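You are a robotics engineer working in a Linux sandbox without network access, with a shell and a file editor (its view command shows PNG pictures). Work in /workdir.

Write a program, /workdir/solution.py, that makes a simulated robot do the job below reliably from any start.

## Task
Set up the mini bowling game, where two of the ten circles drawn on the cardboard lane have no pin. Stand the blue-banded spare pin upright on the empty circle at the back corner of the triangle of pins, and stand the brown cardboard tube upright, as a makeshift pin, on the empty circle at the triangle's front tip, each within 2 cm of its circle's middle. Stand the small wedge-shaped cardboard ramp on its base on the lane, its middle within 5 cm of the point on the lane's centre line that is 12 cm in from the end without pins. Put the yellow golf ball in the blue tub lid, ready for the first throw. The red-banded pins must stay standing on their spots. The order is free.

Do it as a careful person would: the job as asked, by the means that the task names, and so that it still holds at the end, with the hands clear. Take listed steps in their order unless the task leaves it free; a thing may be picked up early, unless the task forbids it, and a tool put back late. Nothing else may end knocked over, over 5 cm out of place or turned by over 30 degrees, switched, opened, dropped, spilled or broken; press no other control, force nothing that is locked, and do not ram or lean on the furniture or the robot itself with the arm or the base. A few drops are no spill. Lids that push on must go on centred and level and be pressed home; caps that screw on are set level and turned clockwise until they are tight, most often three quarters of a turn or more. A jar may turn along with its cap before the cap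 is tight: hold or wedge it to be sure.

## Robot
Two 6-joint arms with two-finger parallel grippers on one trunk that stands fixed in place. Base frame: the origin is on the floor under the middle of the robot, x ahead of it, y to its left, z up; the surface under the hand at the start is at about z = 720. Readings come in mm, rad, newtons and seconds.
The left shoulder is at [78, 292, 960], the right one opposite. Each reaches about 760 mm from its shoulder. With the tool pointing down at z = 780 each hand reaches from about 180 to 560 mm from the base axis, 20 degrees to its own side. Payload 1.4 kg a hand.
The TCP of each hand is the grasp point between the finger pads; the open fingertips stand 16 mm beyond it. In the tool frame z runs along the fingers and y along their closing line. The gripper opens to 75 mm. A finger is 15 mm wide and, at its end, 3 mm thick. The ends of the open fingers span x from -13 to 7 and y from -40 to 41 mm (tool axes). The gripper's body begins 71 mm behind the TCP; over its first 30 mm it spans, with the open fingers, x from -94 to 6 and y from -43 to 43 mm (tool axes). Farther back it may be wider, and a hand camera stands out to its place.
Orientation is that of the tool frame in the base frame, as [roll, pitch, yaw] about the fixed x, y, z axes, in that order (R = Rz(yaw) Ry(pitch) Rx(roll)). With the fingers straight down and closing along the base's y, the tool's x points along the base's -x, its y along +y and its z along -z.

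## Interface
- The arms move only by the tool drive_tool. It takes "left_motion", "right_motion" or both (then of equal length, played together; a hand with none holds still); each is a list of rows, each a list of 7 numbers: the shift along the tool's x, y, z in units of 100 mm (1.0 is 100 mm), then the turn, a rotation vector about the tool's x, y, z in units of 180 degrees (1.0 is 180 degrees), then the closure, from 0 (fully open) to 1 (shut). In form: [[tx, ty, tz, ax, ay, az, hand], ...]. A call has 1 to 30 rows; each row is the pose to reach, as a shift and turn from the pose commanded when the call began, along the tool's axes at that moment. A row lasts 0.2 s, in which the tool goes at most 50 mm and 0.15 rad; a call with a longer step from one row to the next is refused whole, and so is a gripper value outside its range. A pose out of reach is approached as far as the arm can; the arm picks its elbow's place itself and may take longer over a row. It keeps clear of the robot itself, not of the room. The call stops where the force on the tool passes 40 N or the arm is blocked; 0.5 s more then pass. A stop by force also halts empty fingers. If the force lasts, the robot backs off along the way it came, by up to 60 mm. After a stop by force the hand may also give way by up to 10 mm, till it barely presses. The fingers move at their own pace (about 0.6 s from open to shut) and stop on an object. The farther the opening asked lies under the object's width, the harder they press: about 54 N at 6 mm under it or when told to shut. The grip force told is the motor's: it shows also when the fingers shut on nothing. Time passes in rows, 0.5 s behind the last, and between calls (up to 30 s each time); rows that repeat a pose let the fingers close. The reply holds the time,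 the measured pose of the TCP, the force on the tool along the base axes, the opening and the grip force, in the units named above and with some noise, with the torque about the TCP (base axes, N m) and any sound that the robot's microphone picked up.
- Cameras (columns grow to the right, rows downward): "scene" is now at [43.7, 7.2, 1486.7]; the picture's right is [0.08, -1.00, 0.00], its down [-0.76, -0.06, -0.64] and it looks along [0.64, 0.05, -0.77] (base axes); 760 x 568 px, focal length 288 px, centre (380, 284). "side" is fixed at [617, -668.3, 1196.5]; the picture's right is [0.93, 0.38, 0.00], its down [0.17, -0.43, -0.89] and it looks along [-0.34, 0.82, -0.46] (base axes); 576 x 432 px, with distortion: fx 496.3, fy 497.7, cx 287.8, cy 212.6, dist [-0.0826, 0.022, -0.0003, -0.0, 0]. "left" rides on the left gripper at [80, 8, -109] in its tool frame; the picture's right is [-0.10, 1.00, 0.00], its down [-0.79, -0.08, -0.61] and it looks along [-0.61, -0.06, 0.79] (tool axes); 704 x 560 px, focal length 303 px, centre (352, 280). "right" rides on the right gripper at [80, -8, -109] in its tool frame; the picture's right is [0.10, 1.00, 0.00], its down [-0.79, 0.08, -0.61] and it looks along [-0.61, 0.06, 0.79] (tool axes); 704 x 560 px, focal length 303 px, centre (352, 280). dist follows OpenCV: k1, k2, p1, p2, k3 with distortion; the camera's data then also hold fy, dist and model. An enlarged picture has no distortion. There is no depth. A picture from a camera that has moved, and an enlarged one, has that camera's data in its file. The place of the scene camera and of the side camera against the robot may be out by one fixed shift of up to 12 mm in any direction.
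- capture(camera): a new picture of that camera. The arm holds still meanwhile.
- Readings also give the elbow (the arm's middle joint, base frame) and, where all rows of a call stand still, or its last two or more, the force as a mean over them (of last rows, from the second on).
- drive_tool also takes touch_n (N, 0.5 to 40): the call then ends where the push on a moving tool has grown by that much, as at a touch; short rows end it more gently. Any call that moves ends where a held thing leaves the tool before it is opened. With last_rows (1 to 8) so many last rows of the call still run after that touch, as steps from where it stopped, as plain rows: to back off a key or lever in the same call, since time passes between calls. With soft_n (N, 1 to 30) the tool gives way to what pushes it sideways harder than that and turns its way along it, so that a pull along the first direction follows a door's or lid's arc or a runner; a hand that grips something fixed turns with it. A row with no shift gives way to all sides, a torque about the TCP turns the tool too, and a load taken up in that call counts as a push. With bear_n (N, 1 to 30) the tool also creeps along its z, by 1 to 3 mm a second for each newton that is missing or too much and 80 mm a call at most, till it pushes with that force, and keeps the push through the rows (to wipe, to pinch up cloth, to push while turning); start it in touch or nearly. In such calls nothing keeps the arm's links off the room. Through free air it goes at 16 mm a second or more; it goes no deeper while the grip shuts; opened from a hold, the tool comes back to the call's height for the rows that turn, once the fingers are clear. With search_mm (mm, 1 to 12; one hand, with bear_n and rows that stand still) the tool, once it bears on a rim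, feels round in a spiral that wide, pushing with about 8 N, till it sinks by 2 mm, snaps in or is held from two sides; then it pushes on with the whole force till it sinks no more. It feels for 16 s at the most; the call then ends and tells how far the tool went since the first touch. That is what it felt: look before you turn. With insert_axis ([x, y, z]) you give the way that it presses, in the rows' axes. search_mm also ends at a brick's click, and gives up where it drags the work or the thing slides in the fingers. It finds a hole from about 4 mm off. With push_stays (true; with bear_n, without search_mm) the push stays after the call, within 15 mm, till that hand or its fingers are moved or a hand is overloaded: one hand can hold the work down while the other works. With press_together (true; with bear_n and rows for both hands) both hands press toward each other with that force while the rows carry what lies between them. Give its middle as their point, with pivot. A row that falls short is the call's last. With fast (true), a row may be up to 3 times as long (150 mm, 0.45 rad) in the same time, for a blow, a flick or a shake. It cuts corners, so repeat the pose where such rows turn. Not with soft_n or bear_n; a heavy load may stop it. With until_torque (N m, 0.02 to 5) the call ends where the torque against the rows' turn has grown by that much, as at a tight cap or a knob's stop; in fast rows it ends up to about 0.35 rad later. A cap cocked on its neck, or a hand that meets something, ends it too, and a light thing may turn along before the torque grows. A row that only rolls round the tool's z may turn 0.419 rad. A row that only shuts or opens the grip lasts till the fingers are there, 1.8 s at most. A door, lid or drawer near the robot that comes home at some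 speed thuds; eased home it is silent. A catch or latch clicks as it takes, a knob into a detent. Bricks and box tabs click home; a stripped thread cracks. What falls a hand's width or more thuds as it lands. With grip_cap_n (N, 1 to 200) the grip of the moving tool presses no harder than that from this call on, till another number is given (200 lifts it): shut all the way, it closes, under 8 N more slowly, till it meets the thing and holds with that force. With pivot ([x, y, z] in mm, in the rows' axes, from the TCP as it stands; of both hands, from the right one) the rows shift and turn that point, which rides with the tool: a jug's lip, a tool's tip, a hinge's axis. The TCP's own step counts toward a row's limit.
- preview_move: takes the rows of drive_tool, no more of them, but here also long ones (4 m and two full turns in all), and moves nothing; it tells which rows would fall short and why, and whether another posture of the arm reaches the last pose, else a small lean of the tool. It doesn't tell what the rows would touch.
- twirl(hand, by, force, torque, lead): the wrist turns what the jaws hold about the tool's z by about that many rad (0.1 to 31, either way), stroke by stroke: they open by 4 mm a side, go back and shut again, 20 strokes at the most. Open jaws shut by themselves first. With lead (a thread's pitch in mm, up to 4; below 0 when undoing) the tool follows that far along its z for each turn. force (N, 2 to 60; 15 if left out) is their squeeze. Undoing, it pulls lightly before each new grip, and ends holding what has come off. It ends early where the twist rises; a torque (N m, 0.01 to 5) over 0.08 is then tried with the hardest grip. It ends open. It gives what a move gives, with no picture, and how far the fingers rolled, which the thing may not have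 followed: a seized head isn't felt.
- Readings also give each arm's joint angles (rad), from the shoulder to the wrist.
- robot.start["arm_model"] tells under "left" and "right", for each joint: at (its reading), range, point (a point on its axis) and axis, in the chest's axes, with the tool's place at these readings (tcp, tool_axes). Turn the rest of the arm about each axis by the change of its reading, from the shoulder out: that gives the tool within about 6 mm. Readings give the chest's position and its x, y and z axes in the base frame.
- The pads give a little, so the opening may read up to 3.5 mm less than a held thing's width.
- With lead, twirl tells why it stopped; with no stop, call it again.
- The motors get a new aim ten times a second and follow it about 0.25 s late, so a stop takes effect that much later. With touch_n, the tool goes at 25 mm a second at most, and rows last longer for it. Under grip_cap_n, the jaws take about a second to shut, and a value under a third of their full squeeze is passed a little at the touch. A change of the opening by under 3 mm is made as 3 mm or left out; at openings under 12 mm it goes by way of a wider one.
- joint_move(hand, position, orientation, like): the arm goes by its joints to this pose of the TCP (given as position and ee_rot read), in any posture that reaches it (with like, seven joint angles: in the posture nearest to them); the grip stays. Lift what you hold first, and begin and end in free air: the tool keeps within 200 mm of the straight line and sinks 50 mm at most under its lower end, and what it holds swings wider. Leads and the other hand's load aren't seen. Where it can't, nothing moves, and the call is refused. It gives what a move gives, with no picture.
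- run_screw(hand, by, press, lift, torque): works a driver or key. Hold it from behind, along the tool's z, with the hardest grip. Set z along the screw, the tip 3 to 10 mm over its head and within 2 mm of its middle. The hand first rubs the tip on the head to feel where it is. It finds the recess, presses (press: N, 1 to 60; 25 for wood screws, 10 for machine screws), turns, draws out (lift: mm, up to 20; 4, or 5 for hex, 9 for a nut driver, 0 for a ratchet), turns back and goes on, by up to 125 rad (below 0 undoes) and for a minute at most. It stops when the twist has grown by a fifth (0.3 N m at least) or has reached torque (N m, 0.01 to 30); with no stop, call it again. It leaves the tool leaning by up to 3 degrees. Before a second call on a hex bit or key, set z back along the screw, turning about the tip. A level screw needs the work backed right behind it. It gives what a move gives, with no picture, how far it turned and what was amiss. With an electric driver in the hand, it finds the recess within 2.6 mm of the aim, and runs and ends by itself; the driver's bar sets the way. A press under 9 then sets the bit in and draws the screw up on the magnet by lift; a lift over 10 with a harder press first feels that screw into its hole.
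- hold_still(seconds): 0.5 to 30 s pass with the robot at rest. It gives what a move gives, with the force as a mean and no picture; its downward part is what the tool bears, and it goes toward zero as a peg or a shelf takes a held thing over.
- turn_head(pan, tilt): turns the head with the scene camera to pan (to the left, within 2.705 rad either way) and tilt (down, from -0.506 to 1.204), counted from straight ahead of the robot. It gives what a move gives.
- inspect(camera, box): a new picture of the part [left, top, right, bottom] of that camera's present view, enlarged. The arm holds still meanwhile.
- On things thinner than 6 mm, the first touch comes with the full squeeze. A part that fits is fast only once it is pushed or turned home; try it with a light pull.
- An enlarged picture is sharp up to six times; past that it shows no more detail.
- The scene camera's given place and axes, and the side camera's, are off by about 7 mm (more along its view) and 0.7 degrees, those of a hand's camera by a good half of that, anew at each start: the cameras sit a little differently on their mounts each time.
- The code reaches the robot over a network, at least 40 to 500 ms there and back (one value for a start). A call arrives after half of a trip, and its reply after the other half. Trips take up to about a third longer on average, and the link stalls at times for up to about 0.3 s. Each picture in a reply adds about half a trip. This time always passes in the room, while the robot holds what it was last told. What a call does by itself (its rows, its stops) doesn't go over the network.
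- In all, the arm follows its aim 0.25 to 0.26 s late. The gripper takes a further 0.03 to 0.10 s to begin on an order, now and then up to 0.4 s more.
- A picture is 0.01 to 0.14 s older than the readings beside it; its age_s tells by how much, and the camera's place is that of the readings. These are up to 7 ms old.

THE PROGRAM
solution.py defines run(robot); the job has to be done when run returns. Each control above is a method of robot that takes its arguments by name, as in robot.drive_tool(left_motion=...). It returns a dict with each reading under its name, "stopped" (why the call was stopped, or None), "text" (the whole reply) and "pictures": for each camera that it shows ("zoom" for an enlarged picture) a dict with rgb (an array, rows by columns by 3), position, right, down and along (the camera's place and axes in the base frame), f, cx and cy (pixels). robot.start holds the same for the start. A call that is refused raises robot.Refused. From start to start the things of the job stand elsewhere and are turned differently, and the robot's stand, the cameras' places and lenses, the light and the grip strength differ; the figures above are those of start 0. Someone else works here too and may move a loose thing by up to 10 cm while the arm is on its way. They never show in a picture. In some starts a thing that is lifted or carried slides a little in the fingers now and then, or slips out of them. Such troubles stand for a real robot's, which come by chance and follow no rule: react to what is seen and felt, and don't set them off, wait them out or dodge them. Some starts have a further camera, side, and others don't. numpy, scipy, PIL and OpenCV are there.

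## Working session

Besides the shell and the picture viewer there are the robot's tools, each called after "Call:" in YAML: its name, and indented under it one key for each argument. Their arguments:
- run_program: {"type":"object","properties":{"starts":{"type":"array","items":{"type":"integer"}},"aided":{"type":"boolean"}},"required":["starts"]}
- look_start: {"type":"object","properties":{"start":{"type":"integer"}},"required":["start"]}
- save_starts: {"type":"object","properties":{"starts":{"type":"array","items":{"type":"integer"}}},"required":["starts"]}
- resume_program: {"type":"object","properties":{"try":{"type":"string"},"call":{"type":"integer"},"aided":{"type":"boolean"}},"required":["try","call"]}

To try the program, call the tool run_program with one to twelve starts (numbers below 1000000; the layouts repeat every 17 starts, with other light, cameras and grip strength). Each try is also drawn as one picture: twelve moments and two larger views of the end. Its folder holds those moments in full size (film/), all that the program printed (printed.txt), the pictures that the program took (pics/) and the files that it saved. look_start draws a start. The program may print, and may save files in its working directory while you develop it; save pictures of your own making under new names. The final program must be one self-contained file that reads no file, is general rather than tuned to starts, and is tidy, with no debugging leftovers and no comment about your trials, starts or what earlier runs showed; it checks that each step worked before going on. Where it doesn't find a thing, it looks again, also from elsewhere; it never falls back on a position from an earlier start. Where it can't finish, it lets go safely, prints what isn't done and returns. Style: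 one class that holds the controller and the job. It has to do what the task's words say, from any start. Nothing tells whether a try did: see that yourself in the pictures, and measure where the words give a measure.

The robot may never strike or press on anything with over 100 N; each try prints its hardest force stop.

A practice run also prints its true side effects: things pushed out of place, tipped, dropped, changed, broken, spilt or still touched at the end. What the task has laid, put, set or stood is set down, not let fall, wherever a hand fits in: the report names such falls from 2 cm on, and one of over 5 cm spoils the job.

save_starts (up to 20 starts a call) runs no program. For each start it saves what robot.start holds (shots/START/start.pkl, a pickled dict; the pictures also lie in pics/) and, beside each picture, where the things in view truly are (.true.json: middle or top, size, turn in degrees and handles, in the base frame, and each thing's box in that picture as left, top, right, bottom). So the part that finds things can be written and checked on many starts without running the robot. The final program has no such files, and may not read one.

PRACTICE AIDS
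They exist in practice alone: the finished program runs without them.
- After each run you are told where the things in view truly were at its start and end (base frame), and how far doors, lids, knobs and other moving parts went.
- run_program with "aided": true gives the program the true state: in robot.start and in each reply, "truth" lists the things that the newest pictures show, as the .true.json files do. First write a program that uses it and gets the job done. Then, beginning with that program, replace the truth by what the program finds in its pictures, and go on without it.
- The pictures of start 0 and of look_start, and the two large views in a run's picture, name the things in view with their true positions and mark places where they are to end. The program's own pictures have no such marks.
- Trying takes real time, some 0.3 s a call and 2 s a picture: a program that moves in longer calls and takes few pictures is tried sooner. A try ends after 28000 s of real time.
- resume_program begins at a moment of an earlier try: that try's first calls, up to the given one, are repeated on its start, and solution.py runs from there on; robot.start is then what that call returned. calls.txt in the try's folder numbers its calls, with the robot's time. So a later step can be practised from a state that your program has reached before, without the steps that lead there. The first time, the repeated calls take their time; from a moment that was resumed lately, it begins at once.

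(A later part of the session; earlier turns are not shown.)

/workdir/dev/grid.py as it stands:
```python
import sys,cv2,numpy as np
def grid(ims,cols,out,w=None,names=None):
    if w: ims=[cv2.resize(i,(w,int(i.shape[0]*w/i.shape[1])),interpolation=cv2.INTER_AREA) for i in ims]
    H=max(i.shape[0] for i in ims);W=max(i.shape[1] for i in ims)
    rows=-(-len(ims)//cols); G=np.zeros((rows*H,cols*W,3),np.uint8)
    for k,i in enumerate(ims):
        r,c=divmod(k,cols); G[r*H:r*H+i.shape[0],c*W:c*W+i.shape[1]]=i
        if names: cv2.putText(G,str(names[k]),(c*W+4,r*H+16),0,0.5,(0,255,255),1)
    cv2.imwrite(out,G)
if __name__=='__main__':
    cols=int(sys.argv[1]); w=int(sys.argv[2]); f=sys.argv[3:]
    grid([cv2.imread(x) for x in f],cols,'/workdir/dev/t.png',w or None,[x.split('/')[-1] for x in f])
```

View /workdir/dev/t.png

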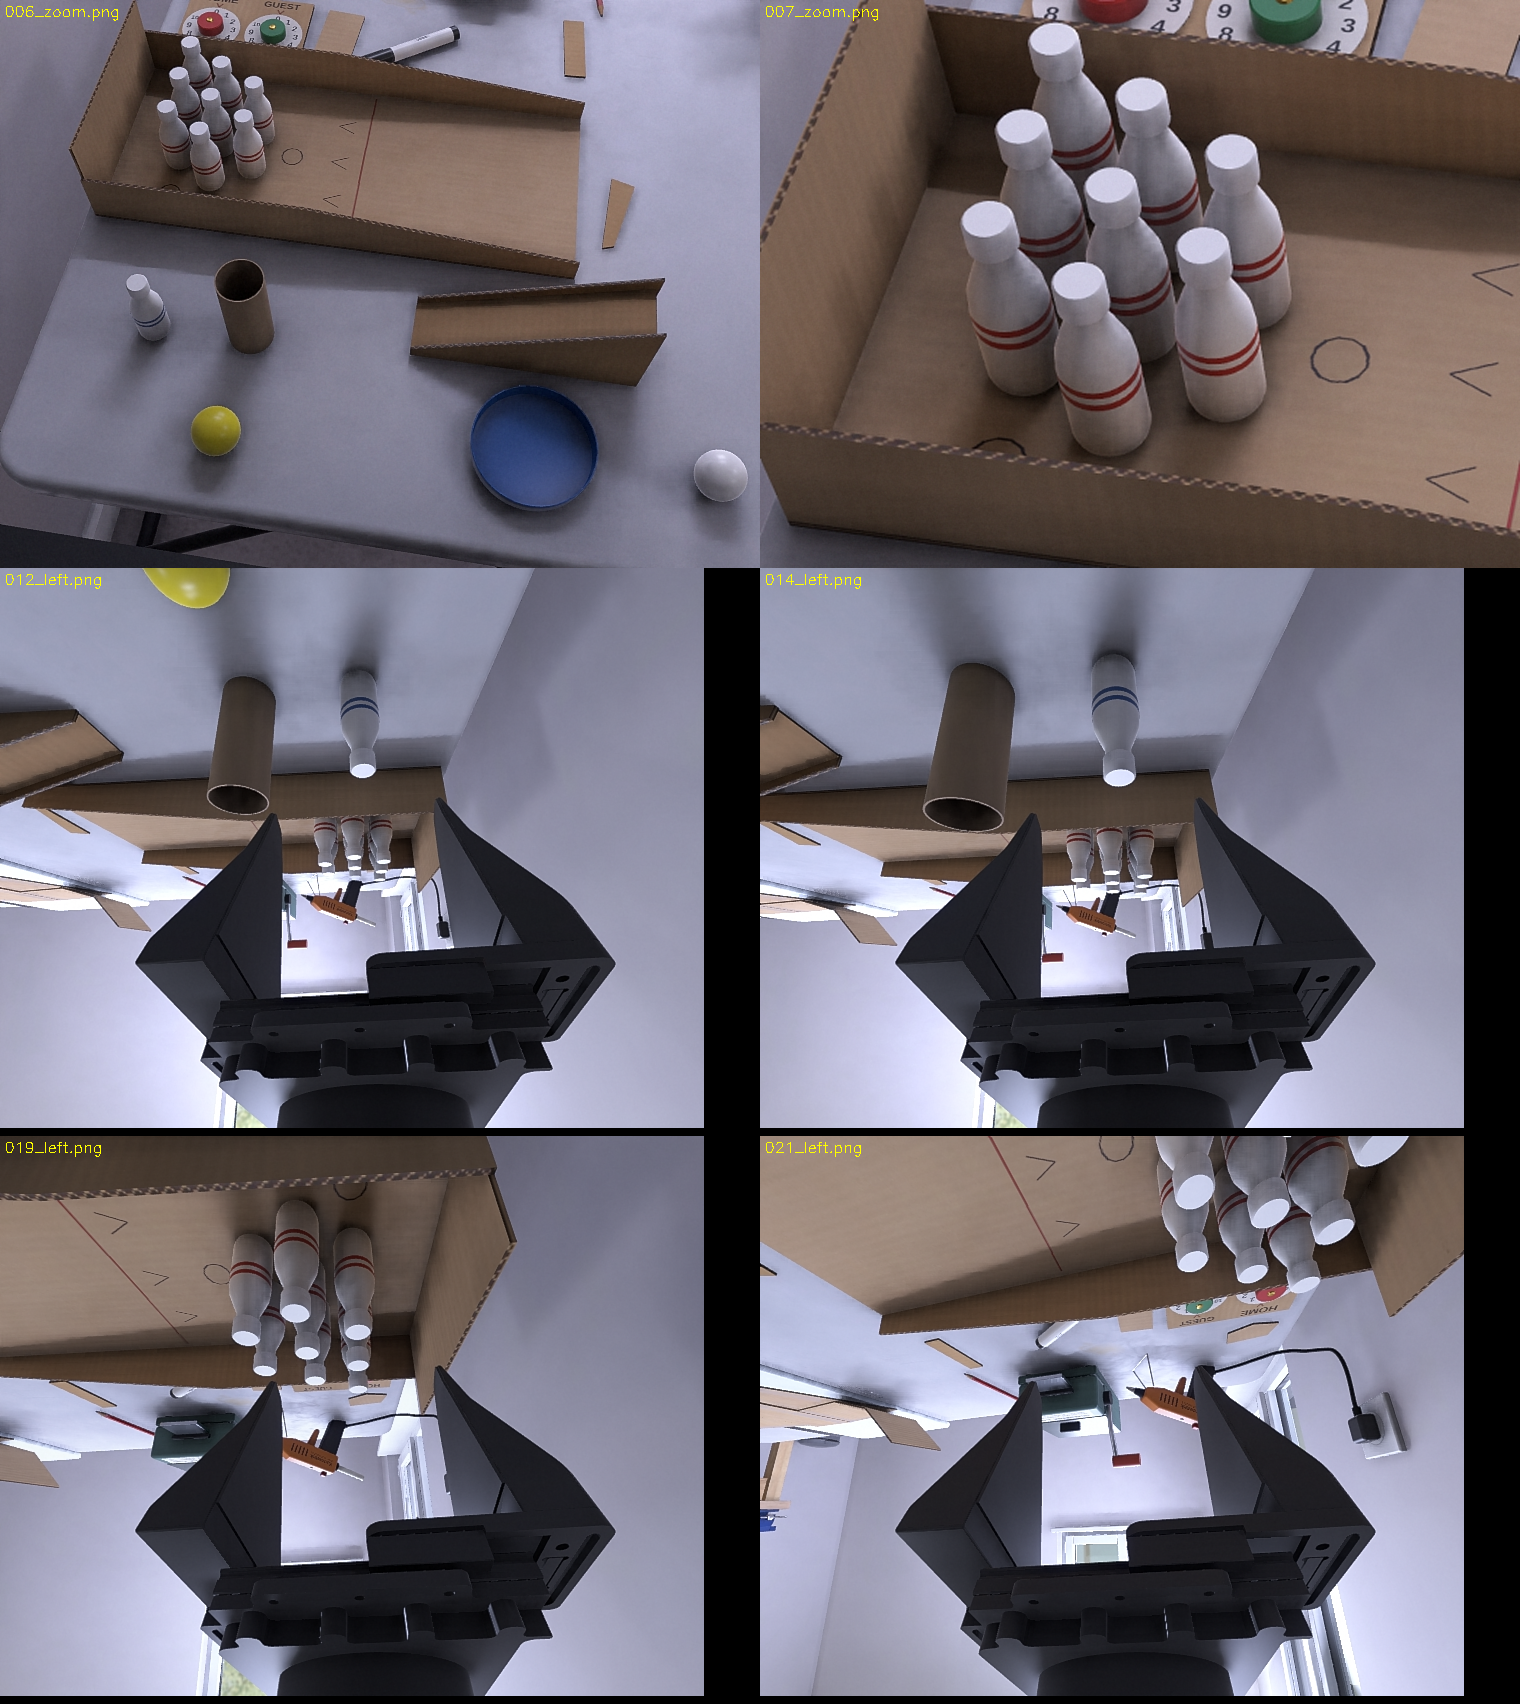

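```bash
cd /workdir; python3 dev/grid.py 3 600 runs/002_start0/pics/0{28,31,36}_left.png runs/002_start0/pics/0{41,43,45,48,50,53}_right.png
```

```text
(no output)
```

View /workdir/dev/t.png

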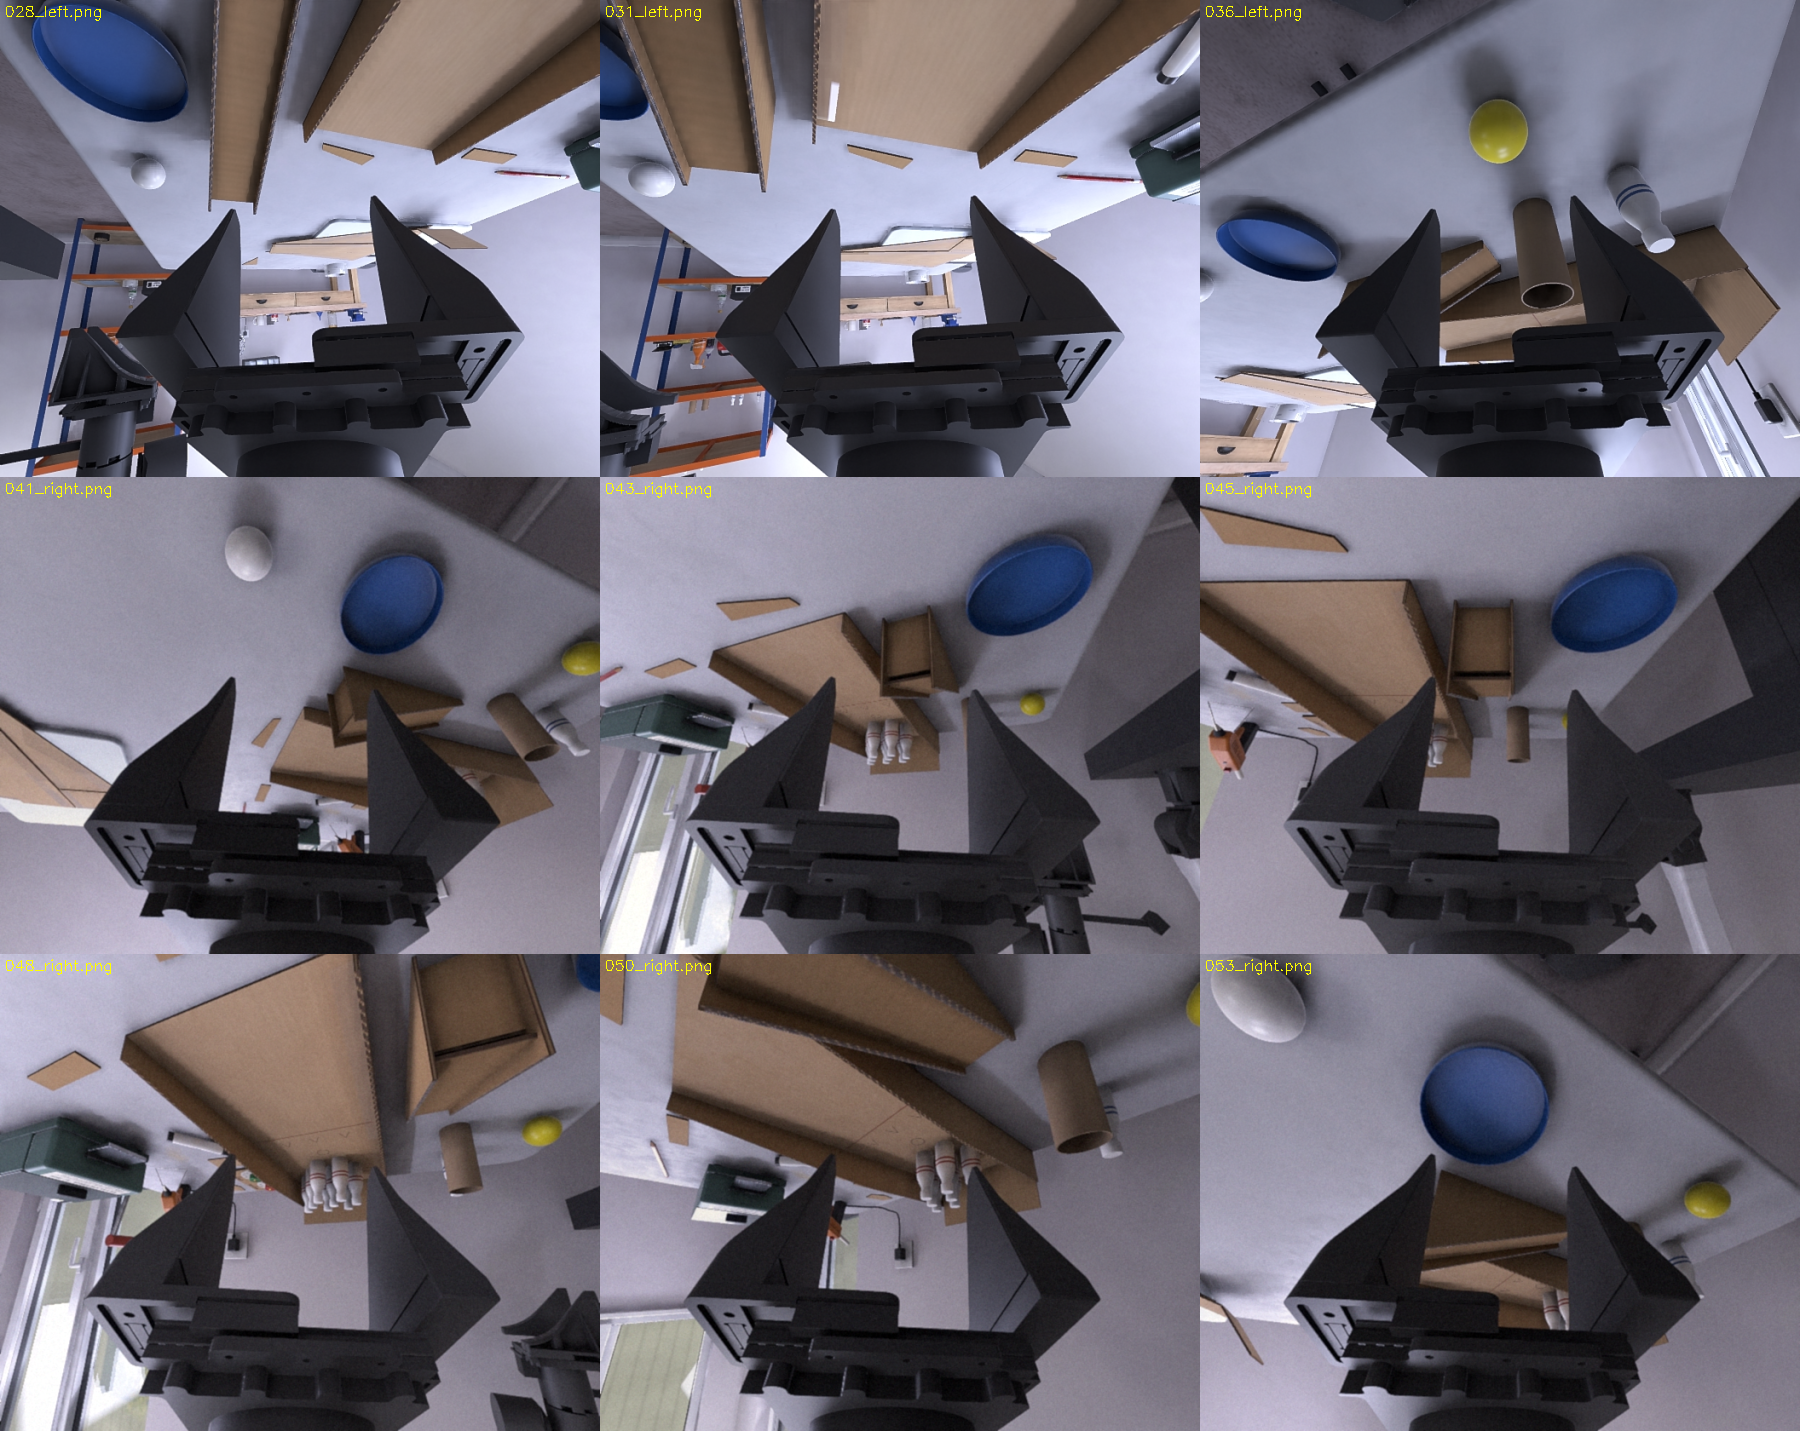

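```bash
cd /workdir; cat > dev/bp.py <<'E'
import pickle,numpy as np,cv2,sys
np.set_printoptions(precision=1,suppress=True)
log=pickle.load(open('runs/002_start0/log.pkl','rb'))
print([ (i,l[0],list(l[3].get('pictures',{}))) for i,l in enumerate(log)][:8])
print(log[3][3].keys())
P=log[4][3]['pictures']['zoom']; Q=log[5][3]['pictures']['zoom']
def bp(P,u,v,z):
    d=P['along']+P['right']*(u-P['cx'])/P['f']+P['down']*(v-P['cy'])/P['f']
    return P['position']+d*(z-P['position'][2])/d[2]
def pj(P,X):
    d=np.array(X)-P['position']; z=d@P['along']; return np.array([P['cx']+P['f']*d@P['right']/z,P['cy']+P['f']*d@P['down']/z])
def ht(P,b,t,z=720):
    X=bp(P,*b,z); hs=np.arange(0,150,.2); e=[np.linalg.norm(pj(P,X+[0,0,h])-t) for h in hs]; return X,hs[np.argmin(e)],min(e)
for u,v in [(229,222),(319,281),(444,245),(352,186),(263,127),(472,153),(382,96),(296,42)]: print('pin',bp(Q,u,v,808))
print('circle',bp(Q,580,360,723),bp(Q,551,360,723),bp(Q,609,360,723))
print('near back',ht(P,(96,214),(84,178)),ht(P,(96,214),(69,150)))
print('near front',ht(P,(575,278),(579,264)))
print('far front',ht(P,(580,119),(584,103)))
print('red',bp(P,377,99,723),bp(P,353,217,723))
print('ramp',ht(P,(637,385),(666,335)),ht(P,(410,354),(413,346)))
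print('ball',bp(P,216,430,741),'lid',bp(P,533,447,738),'tube',bp(P,239,280,820),'pin',bp(P,137,283,805))
im=cv2.imread('runs/002_start0/pics/006_zoom.png')
a=cv2.resize(im[0:290,50:620],None,fx=2.5,fy=2.5,interpolation=cv2.INTER_CUBIC); b=cv2.resize(im[260:520,100:690],None,fx=2.4,fy=2.4,interpolation=cv2.INTER_CUBIC)
cv2.imwrite('dev/t.png',np.vstack([a[:,:1400],b[:,:1400]]))
E
python3 dev/bp.py
```

```text
[(0, 'drive_tool', []), (1, 'drive_tool', []), (2, 'turn_head', []), (3, 'capture', ['scene']), (4, 'inspect', ['zoom']), (5, 'inspect', ['zoom']), (6, 'drive_tool', []), (7, 'capture', ['left'])]
dict_keys(['stopped', 'text', 'taken', 'truth', 'pictures'])
pin [583.6 300.4 808. ]
pin [562.4 262.6 808. ]
pin [584.5 223.9 808. ]
pin [606.3 262.1 808. ]
pin [628.9 300.6 808. ]
pin [627.8 223.7 808. ]
pin [650.1 262.  808. ]
pin [671.8 299.8 808. ]
circle [606.7 187.1 723. ] [605.1 197.9 723. ] [608.3 176.2 723. ]
near back (array([506.5, 370.9, 720. ]), np.float64(58.2), np.float64(4.133213766780183)) (array([506.5, 370.9, 720. ]), np.float64(102.60000000000001), np.float64(2.20096470075763))
near front (array([ 503. , -114.1,  720. ]), np.float64(25.400000000000002), np.float64(1.1280320192562447))
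far front (array([ 707. , -113.4,  720. ]), np.float64(25.8), np.float64(0.6951736361868415))
red [700.  110.2 723. ] [539.8 110.9 723. ]
ramp (array([ 398.1, -173.1,  720. ]), np.float64(98.80000000000001), np.float64(0.8954992948977496)) (array([398.2,  34.3, 720. ]), np.float64(17.0), np.float64(2.3596651998507814))
ball [292.3 188.8 741. ] lid [318.7 -80.8 738. ] tube [396.8 182.9 820. ] pin [389.1 272.9 805. ]
```

View /workdir/dev/t.png

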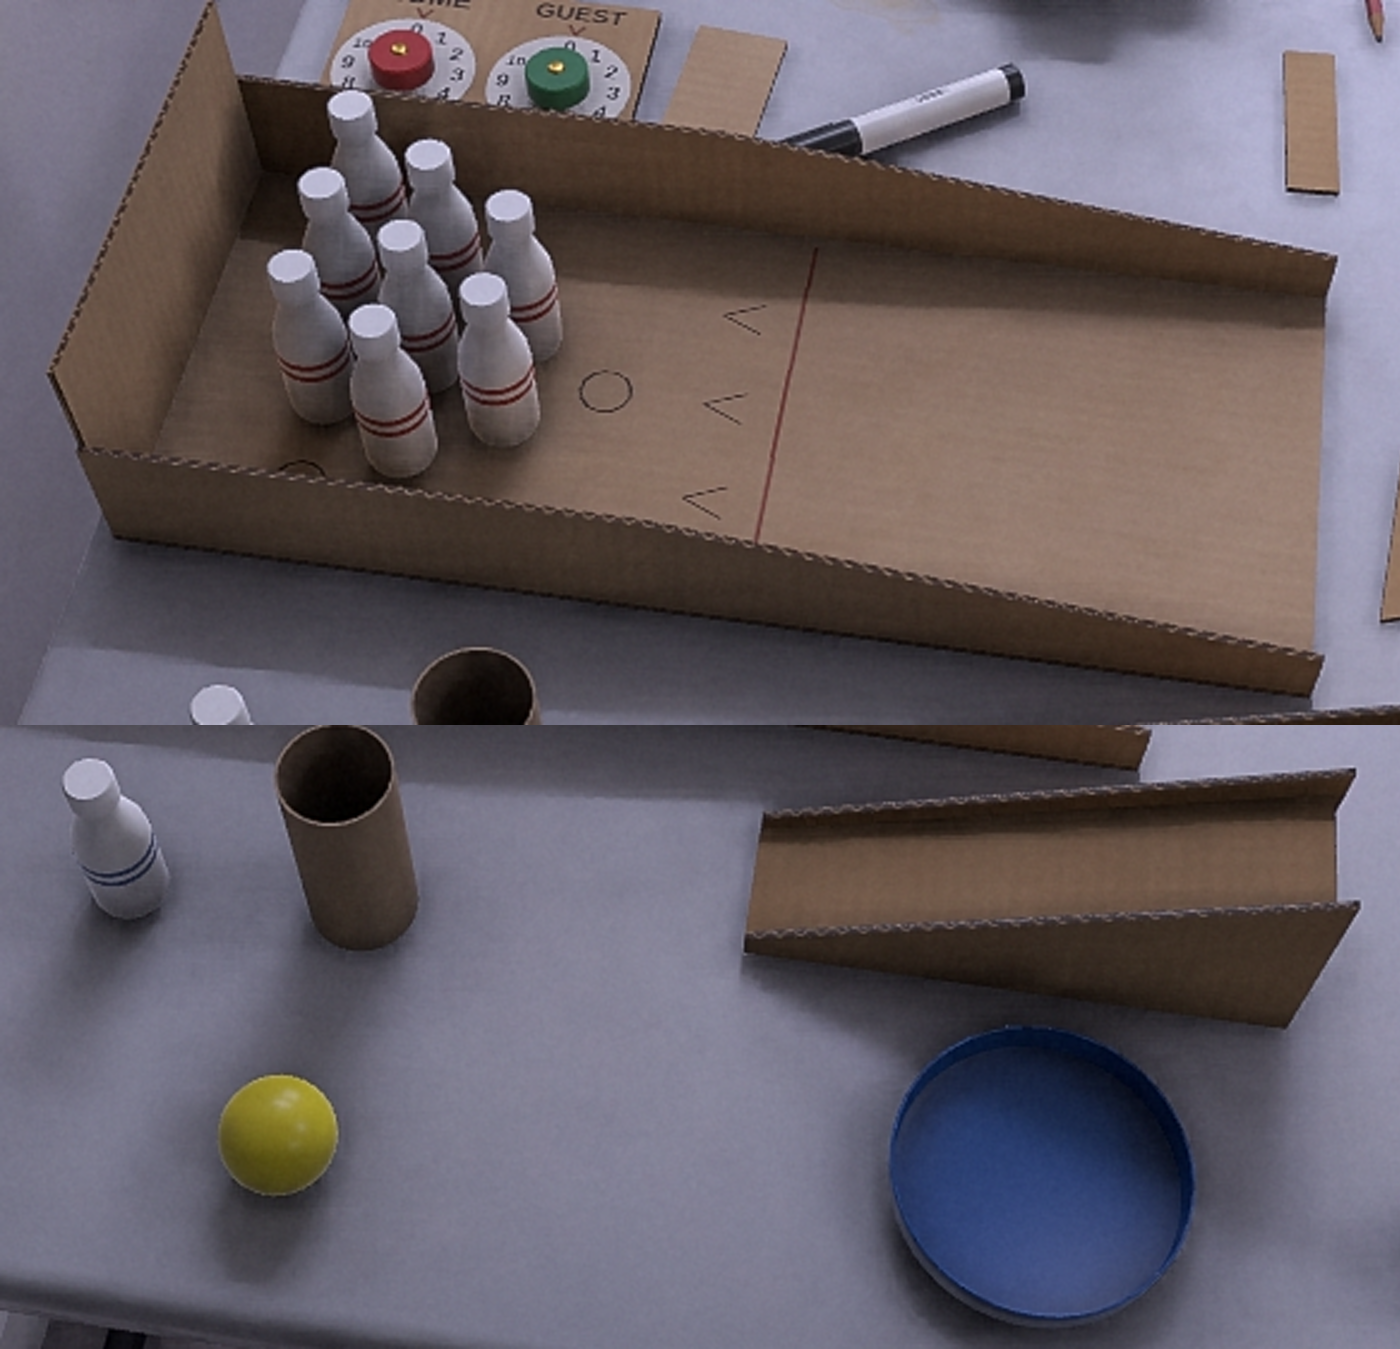

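```bash
cd /workdir; cat > dev/eng.py <<'E'
import numpy as np, cv2, pickle
from types import SimpleNamespace as NS
from scipy.spatial.transform import Rotation as Rot
def rv(v): return Rot.from_rotvec(v).as_matrix()
def Rz(a): return rv([0,0,np.radians(a)])
def unit(v): return v/np.linalg.norm(v,axis=-1,keepdims=True)
def line_pts(a,b,step=3,n=None):
    a=np.array(a,float);b=np.array(b,float); n=n or max(1,int(np.linalg.norm(b-a)/step))
    t=(np.arange(n)+.5)[:,None]/n
    return np.hstack([a+(b-a)*t,np.tile(unit(b-a),(n,1))])
def ring_pts(r,z,c=(0,0),n=32):
    a=np.arange(n)*2*np.pi/n
    return np.c_[c[0]+r*np.cos(a),c[1]+r*np.sin(a),np.full(n,z),-np.sin(a),np.cos(a),np.zeros(n)]
def prism(poly,d):
    A=np.array(poly,float);B=A+d; n=len(A)
    return [A,B]+[np.array([A[i],A[(i+1)%n],B[(i+1)%n],B[i]]) for i in range(n)]
def poly_shape(prisms,extra=(),counts=None):
    faces=[];E=[]; k=0; cnt=[]
    for poly,d in prisms:
        f=prism(poly,d); faces+=f
        for P in f[:2]:
            for i in range(len(P)):
                e=line_pts(P[i],P[(i+1)%len(P)],n=counts[k] if counts else None); k+=1; cnt.append(len(e)); E.append(e)
    for a,b in extra:
        if np.ndim(a)==2: E.append(a); continue
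        e=line_pts(a,b,n=counts[k] if counts else None); k+=1; cnt.append(len(e)); E.append(e)
    return NS(faces=faces,edges=np.vstack(E),profile=None,counts=cnt)
def lathe(profile,rings,nseg=None):
    P=np.array(profile,float)
    S=[line_pts((a[0],0,a[1]),(b[0],0,b[1]),2,n=nseg[i] if nseg else None) for i,(a,b) in enumerate(zip(P[:-1],P[1:]))]
    return NS(faces=[],profile=P,side=np.vstack(S),counts=[len(s) for s in S],edges=np.vstack([ring_pts(r,z) for r,z in rings]) if rings else np.zeros((0,6)))
PAR=dict(lane=dict(L0=-245,L1=245,W=103,t=3,hb=60,hf=26,xk=30,hB=105,WB=105,red=-17,fl=3,cr=11),
 ramp=dict(L0=-105,L1=105,W=28.5,t=3,h0=101,h1=17,d0=82,d1=3,e=5),
 pin=dict(r0=11,r1=14,z1=8,r2=15,z2=30,r3=14,z3=45,r4=10,z4=59,r5=6.5,z5=68,r6=8.8,z6=72,r7=8.8,H=85,b0=33,b1=36,b2=39,b3=42),
 tube=dict(r=21.5,H=100,ri=20),lid=dict(r0=52,r1=54.5,H=18),ball=dict(r=21.35))
def make(name,p,ref=None):
    p=NS(**p); c=ref.counts if ref else None
    if name=='lane':
        side=lambda y:[(p.L0,y,0),(p.L1,y,0),(p.L1,y,p.hb),(p.xk,y,p.hb),(p.L0,y,p.hf)]
        Wi=p.W-p.t
        return poly_shape([(side(-p.W),(0,p.t,0)),(side(p.W),(0,-p.t,0)),
          ([(p.L1,-p.WB,0),(p.L1,p.WB,0),(p.L1,p.WB,p.hB),(p.L1,-p.WB,p.hB)],(-p.t,0,0)),
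          ([(p.L0,-Wi,0),(p.L1-p.t,-Wi,0),(p.L1-p.t,Wi,0),(p.L0,Wi,0)],(0,0,p.fl))],
          [((p.red,-Wi+3,p.fl),(p.red,Wi-3,p.fl)),(ring_pts(p.cr,p.fl,(60,0)),0),(ring_pts(p.cr,p.fl,(177,67.5)),0)],c)
    if name=='ramp':
        side=lambda y:[(p.L0,y,0),(p.L1,y,0),(p.L1,y,p.h1),(p.L0,y,p.h0)]
        Wi=p.W-p.t
        return poly_shape([(side(-p.W),(0,p.t,0)),(side(p.W),(0,-p.t,0)),
           ([(p.L0+p.e,-Wi,0),(p.L1,-Wi,0),(p.L1,-Wi,p.d1),(p.L0+p.e,-Wi,p.d0)],(0,2*Wi,0))],[],c)
    if name=='pin':
        pr=[(p.r0,0),(p.r1,p.z1),(p.r2,p.z2),(p.r3,p.z3),(p.r4,p.z4),(p.r5,p.z5),(p.r6,p.z6),(p.r7,p.H)]
        r=lambda z:np.interp(z,[a[1] for a in pr],[a[0] for a in pr])
        return lathe(pr,[(p.r0,0),(p.r7,p.H)]+[(r(z),z) for z in (p.b0,p.b1,p.b2,p.b3)],c)
    if name=='tube': return lathe([(p.r,0),(p.r,p.H)],[(p.r,0),(p.r,p.H),(p.ri,p.H)],c)
    if name=='lid': return lathe([(p.r0,0),(p.r1,p.H)],[(p.r0,0),(p.r1,p.H)],c)
    if name=='ball':
        a=np.linspace(0.05,np.pi-.05,25); return lathe(np.c_[p.r*np.sin(a),p.r-p.r*np.cos(a)],[],c)
def outline(s,c):
    if s.profile is None: return s.edges,np.ones(len(s.edges),bool)
    r,z=s.side[:,0],s.side[:,2]; sl=s.side[:,3]/s.side[:,5]
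    k=(r-sl*(z-c[2]))/max(np.hypot(c[0],c[1]),1e-3); ok=np.abs(k)<1
    a=np.arctan2(c[1],c[0])+np.r_[1,-1][:,None]*np.arccos(np.clip(k,-1,1))
    out=[np.c_[r*np.cos(b),r*np.sin(b),z,sl*np.cos(b),sl*np.sin(b),np.ones_like(r)] for b in a]
    return np.vstack(out+[s.edges]),np.r_[ok,ok,np.ones(len(s.edges),bool)]
def blocks(s,c,X):
    D=X-c; L=np.linalg.norm(D,axis=1); D=D/L[:,None]; hid=np.zeros(len(X),bool)
    for F in s.faces:
        n=unit(np.cross(F[1]-F[0],F[2]-F[1])); den=D@n; den[np.abs(den)<1e-9]=1e-9
        t=((F[0]-c)@n)/den; i=np.flatnonzero((t>0)&(t<L-0.7)&~hid)
        H=c+D[i]*t[i,None]; inw=unit(np.cross(n,np.roll(F,-1,0)-F))
        hid[i]=((H@inw.T-(F*inw).sum(1))>-0.02).all(1)
    if s.profile is not None:
        P=s.profile; m=np.array([0,0,P[-1,1]/2]); rad=np.hypot(P[:,0].max(),m[2])
        t0=(m-c)@D.T; d2=rad**2-(np.sum((m-c)**2)-t0**2); i=np.flatnonzero(d2>0); h=np.sqrt(d2[i])
        a=t0[i]-h; b=np.minimum(t0[i]+h,L[i]-1.0); t=a[:,None]+(b-a)[:,None]*np.linspace(0,1,40)
        H=c+D[i,None]*t[...,None]
        hid[i]=(b>a)&(np.hypot(H[...,0],H[...,1])<np.interp(H[...,2],P[:,1],P[:,0]-0.5,left=0,right=0)).any(1)
    return hid
def view(P):
    im=cv2.GaussianBlur(P['rgb'].astype(np.float32),(0,0),0.8); L=np.log(im+12)
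    F=np.dstack([L.mean(2),1.5*(L[...,0]-L[...,2]),1.5*(L[...,1]-(L[...,0]+L[...,2])/2)])
    R=np.c_[P['right'],P['down'],P['along']]; u,_,v=np.linalg.svd(R)
    return NS(rgb=P['rgb'],F=F,R=u@v,p=np.array(P['position'],float),f=P['f'],c=np.array([P['cx'],P['cy']]),mask=np.ones(im.shape[:2],bool))
def project(V,X):
    Y=(X-V.p)@V.R; z=np.maximum(Y[...,2:],1e-3); return V.c+V.f*Y[...,:2]/z,Y
def samples(V,bodies,gap=4):
    out=[]
    for k,b in enumerate(bodies):
        E,ok=outline(b.shape,(V.p-b.t)@b.R); i=np.flatnonzero(ok); E=E[i]
        out.append(np.c_[E[:,:3]@b.R.T+b.t,E[:,3:]@b.R.T,np.full(len(E),k),i])
    S=np.vstack(out); uv,Y=project(V,S[:,:3]); h,w=V.mask.shape
    ok=(Y[:,2]>20)&(uv>3).all(1)&(uv<(w-4,h-4)).all(1); S=S[ok];uv=uv[ok]
    ok=V.mask[uv[:,1].astype(int),uv[:,0].astype(int)]; S=S[ok]
    for b in bodies:
        S=S[~blocks(b.shape,(V.p-b.t)@b.R,(S[:,:3]-b.t)@b.R)]
    uv,Y=project(V,S[:,:3]); d=project(V,S[:,:3]+0.1*S[:,3:6])[0]-uv; n=unit(np.c_[-d[:,1],d[:,0]]+1e-9)
    g=(np.c_[n,-(n*Y[:,:2]).sum(1)/Y[:,2]]*V.f/Y[:,2:])@V.R.T
    return NS(X=S[:,:3],k=S[:,6].astype(int),i=S[:,7].astype(int),uv=uv,n=n,g=g,z=Y[:,2])
def search(V,S,sig):
    L=int(np.ceil(2.5*sig))+2; o=np.arange(-L,L+1); t=np.c_[S.n[:,1],-S.n[:,0]]; A=0
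    for s in (-1.5,0,1.5):
        M=(S.uv[:,None]+S.n[:,None]*o[None,:,None]+t[:,None]*s-0.5).astype(np.float32)
        A=A+cv2.remap(V.F,M[...,0],M[...,1],cv2.INTER_LINEAR,borderMode=cv2.BORDER_REPLICATE)/3
    G=np.linalg.norm(A[:,2:]-A[:,:-2],axis=2)/2; o=o[1:-1]
    pk=(G[:,1:-1]>=G[:,2:])&(G[:,1:-1]>G[:,:-2])
    sc=pk*np.minimum(np.maximum(G[:,1:-1]-0.012,0),0.06)*np.exp(-0.5*(o[1:-1]/sig)**2)
    j=sc.argmax(1)+1; r=np.arange(len(j)); a,b,c=G[r,j-1],G[r,j],G[r,j+1]
    off=o[j]+np.clip(0.5*(a-c)/np.minimum(a-2*b+c,-1e-6),-.5,.5)
    return off,np.where(sc.max(1)>0,np.clip((b-0.012)/0.04,0,1),0)
def body(shape,t,yaw=0): return NS(shape=shape,t=np.array(t,float),R=Rz(yaw))
def draw(V,S,w=None,sc=1):
    im=cv2.resize(np.ascontiguousarray(V.rgb[...,::-1]),None,fx=sc,fy=sc,interpolation=cv2.INTER_CUBIC)
    for i,(u,v) in enumerate(S.uv*sc-0.5):
        im[int(round(v)),int(round(u))]=(0,255,0) if w is None or w[i] else (0,0,255)
    return im
def grip_mask(rgb,open_=True):
    g=cv2.GaussianBlur(rgb.astype(np.float32),(0,0),1.5); dark=((g.max(2)<75)&(g[...,0]-g[...,2]<8)).astype(np.uint8)
    dark[:215]=0
    dark=cv2.morphologyEx(dark,cv2.MORPH_OPEN,np.ones((5,5)))
    n,lab=cv2.connectedComponents(dark); m=lab==np.bincount(lab[470:540,280:420].ravel()).argmax()
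    return cv2.dilate(m.astype(np.uint8),np.ones((11,11)))==0
def fitcam(V,bodies,tcp,sigs=(8,6,4,3,2,2,1.5,1.5),sp=12,sr=.08):
    x=np.zeros(6); P=np.diag(np.r_[[1/sp**2]*3,[1/sr**2]*3])
    for sig in sigs:
        S=samples(V,bodies); off,w=search(V,S,sig)
        J=-np.c_[S.g,np.cross(S.X-tcp,S.g)]; d=np.zeros(6)
        for _ in range(4):
            W=w/(1+((off-J@d)/(0.6*sig))**2)**2/(10*sig**2)
            d=np.linalg.solve(J.T@(J*W[:,None])+P,J.T@(W*off)-P@x)
        x+=d; dR=rv(d[3:]); V.p=tcp+dR@(V.p-tcp)+d[:3]; V.R=dR@V.R; tcp=tcp+d[:3]
    S=samples(V,bodies); off,w=search(V,S,1.5)
    return x,tcp,S,off,w
def world(sh,lane,pin,tube,ramp,lid,ball,white=None):
    L=body(sh['lane'],(*lane,720),90); B=[L]
    for r in range(1,4):
        for c in range(r+1):
            if (r,c)!=(3,3): B.append(body(sh['pin'],L.t+L.R@(60+39*r,45*(c-r/2),3)))
    B+=[body(sh['pin'],(*pin,720)),body(sh['tube'],(*tube,720)),body(sh['ramp'],(*ramp[:2],720),ramp[2]),body(sh['lid'],(*lid,720)),body(sh['ball'],(*ball,720))]
    return B
E
cat > dev/f1.py <<'E'
from eng import *
from grid import grid
import time
np.set_printoptions(precision=1,suppress=True)
log=pickle.load(open('../runs/002_start0/log.pkl','rb'))
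sh={k:make(k,v) for k,v in PAR.items()}
ims=[];out=[]
for i,(name,tag,k,r,cmd) in enumerate(log):
    if name=='drive_tool': last=r
    if not r.get('pictures') or i==3: continue
    cam,P=list(r['pictures'].items())[0]; V=view(P)
    ramp=(430,-80,90) if i<24 else (445,4,90)
    B=world(sh,(612.8,120),(392,268),(400,176),ramp,(325,-93),(293,181))
    if cam!='zoom':
        V.mask=grip_mask(V.rgb); tcp=np.array(last[cam+'_position'])
    else: tcp=np.array([500,100,740.])
    t=time.time()
    # coarse: best of several starts
    best=None
    tr=[np.zeros(3)]+([] if cam=='zoom' else [np.radians(3.)*np.array(a) for a in [(1,0,0),(-1,0,0),(0,1,0),(0,-1,0),(0,0,1),(0,0,-1)]])
    for w0 in tr:
        U=NS(**vars(V)); U.p=tcp+rv(w0)@(V.p-tcp); U.R=rv(w0)@V.R
        x,t2,S,off,w=fitcam(U,B,tcp,(16,12,10,8,6,4,3,2,2,1.5,1.5))
        q=np.mean((w>0.2)&(np.abs(off)<1.5))
        if best is None or q>best[0]: best=q,U,t2,S,off,w
    q,U,t2,S,off,w=best
    print(i,cam,tcp,'dtcp',t2-tcp,'rot',np.degrees(Rot.from_matrix(U.R@V.R.T).as_rotvec()),'q %.2f'%q,len(off),'%.1fs'%(time.time()-t))
    ims.append(draw(U,S,(w>0.2)&(np.abs(off)<1.5))); out.append((i,cam,U,V,tcp,t2,ramp,q,last))
grid([ims[k] for k in (0,1,3,6,7,17)],2,'t.png')
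pickle.dump(out,open('f1.pkl','wb'))
E
cd dev; python3 f1.py
```

```text
4 zoom [500. 100. 740.] dtcp [-2.3 -9.3 12. ] rot [-0.4  0.3  0.3] q 0.77 3650 0.9s
5 zoom [500. 100. 740.] dtcp [-0.5 -8.3  9.1] rot [-0.4  0.1  0.1] q 0.71 1934 0.6s
7 left [297.2 261.  949.5] dtcp [ 4.5 -1.2  1.3] rot [ 1.5 -1.1  2.9] q 0.86 2330 6.1s
9 left [331.  260.2 879.9] dtcp [ 2.8 -2.   4.5] rot [-0.3 -1.   3.1] q 0.88 2537 9.0s
11 left [366.4 264.8 849.7] dtcp [ 3.  -3.2  4.3] rot [-0.3 -1.   2.8] q 0.87 2332 8.4s
13 left [449.1 263.8 900.8] dtcp [ 3.5 -3.2  5. ] rot [-0.3 -0.4  2.8] q 0.86 2376 9.2s
15 left [539.1 294.9 881.8] dtcp [ 2.6 -4.2  3.1] rot [-0.1 -0.6  2.9] q 0.77 2114 7.7s
17 left [599.4 174.6 904. ] dtcp [ 0.2 -3.3  3.5] rot [-0.6 -0.2  2.9] q 0.76 1386 5.3s
19 left [500.5  99.4 896. ] dtcp [ 1.6 -3.2  4.1] rot [-0.4  0.2  3.2] q 0.82 1890 6.3s
21 left [399.9 149.4 901.5] dtcp [ 2.  -6.   0.1] rot [ 1.4 -1.4  2.8] q 0.76 2293 7.7s
23 left [452.    0.3 906.2] dtcp [0.6 0.6 1.4] rot [0.1 0.6 2.5] q 0.80 872 3.5s
25 left [560.2  -0.7 884.9] dtcp [-0.5  0.2 -0.3] rot [-0.3  1.1  1.7] q 0.68 675 2.6s
27 left [352.1  48.9 896.8] dtcp [ 1.4 -4.7  1.6] rot [ 0.7 -1.1  2.7] q 0.81 1570 3.4s
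29 left [299.3 179.5 829.1] dtcp [ 2.9 -4.7  2. ] rot [ 0.9 -1.3  2.8] q 0.75 1236 2.5s
31 left [250.  299.8 976.7] dtcp [ 4.3 -1.3  2. ] rot [ 1.6 -0.9  2.6] q 0.83 2558 4.3s
33 right [ 327.3 -201.9  919. ] dtcp [ 1.  -1.6  0.3] rot [ 2.2  1.3 -5.8] q 0.84 1792 2.8s
35 right [ 418.2 -200.9  880.6] dtcp [ 1.3 -0.1  1.7] rot [ 2.7  3.1 -4.5] q 0.74 3080 5.1s
37 right [ 430.1 -163.   861.1] dtcp [ 0.7 -2.8 -0.6] rot [ 1.9  3.  -5.1] q 0.74 2133 3.8s
39 right [ 549.1 -121.   884.2] dtcp [ 1.8 -3.7 -1.9] rot [ 2.8  3.6 -4.2] q 0.80 3124 9.2s
41 right [449.1  -0.5 894.2] dtcp [ 0.8 -4.3 -2.2] rot [ 2.4  3.4 -4.1] q 0.78 2679 5.9s
43 right [301.  -89.3 847.6] dtcp [ 0.4 -3.6 -2. ] rot [ 1.   1.5 -5.5] q 0.77 878 3.2s
45 right [ 248.4 -329.8  957.4] dtcp [ 1.8 -4.9 -2. ] rot [ 0.2 -1.9 -2.5] q 0.45 1891 5.5s
```

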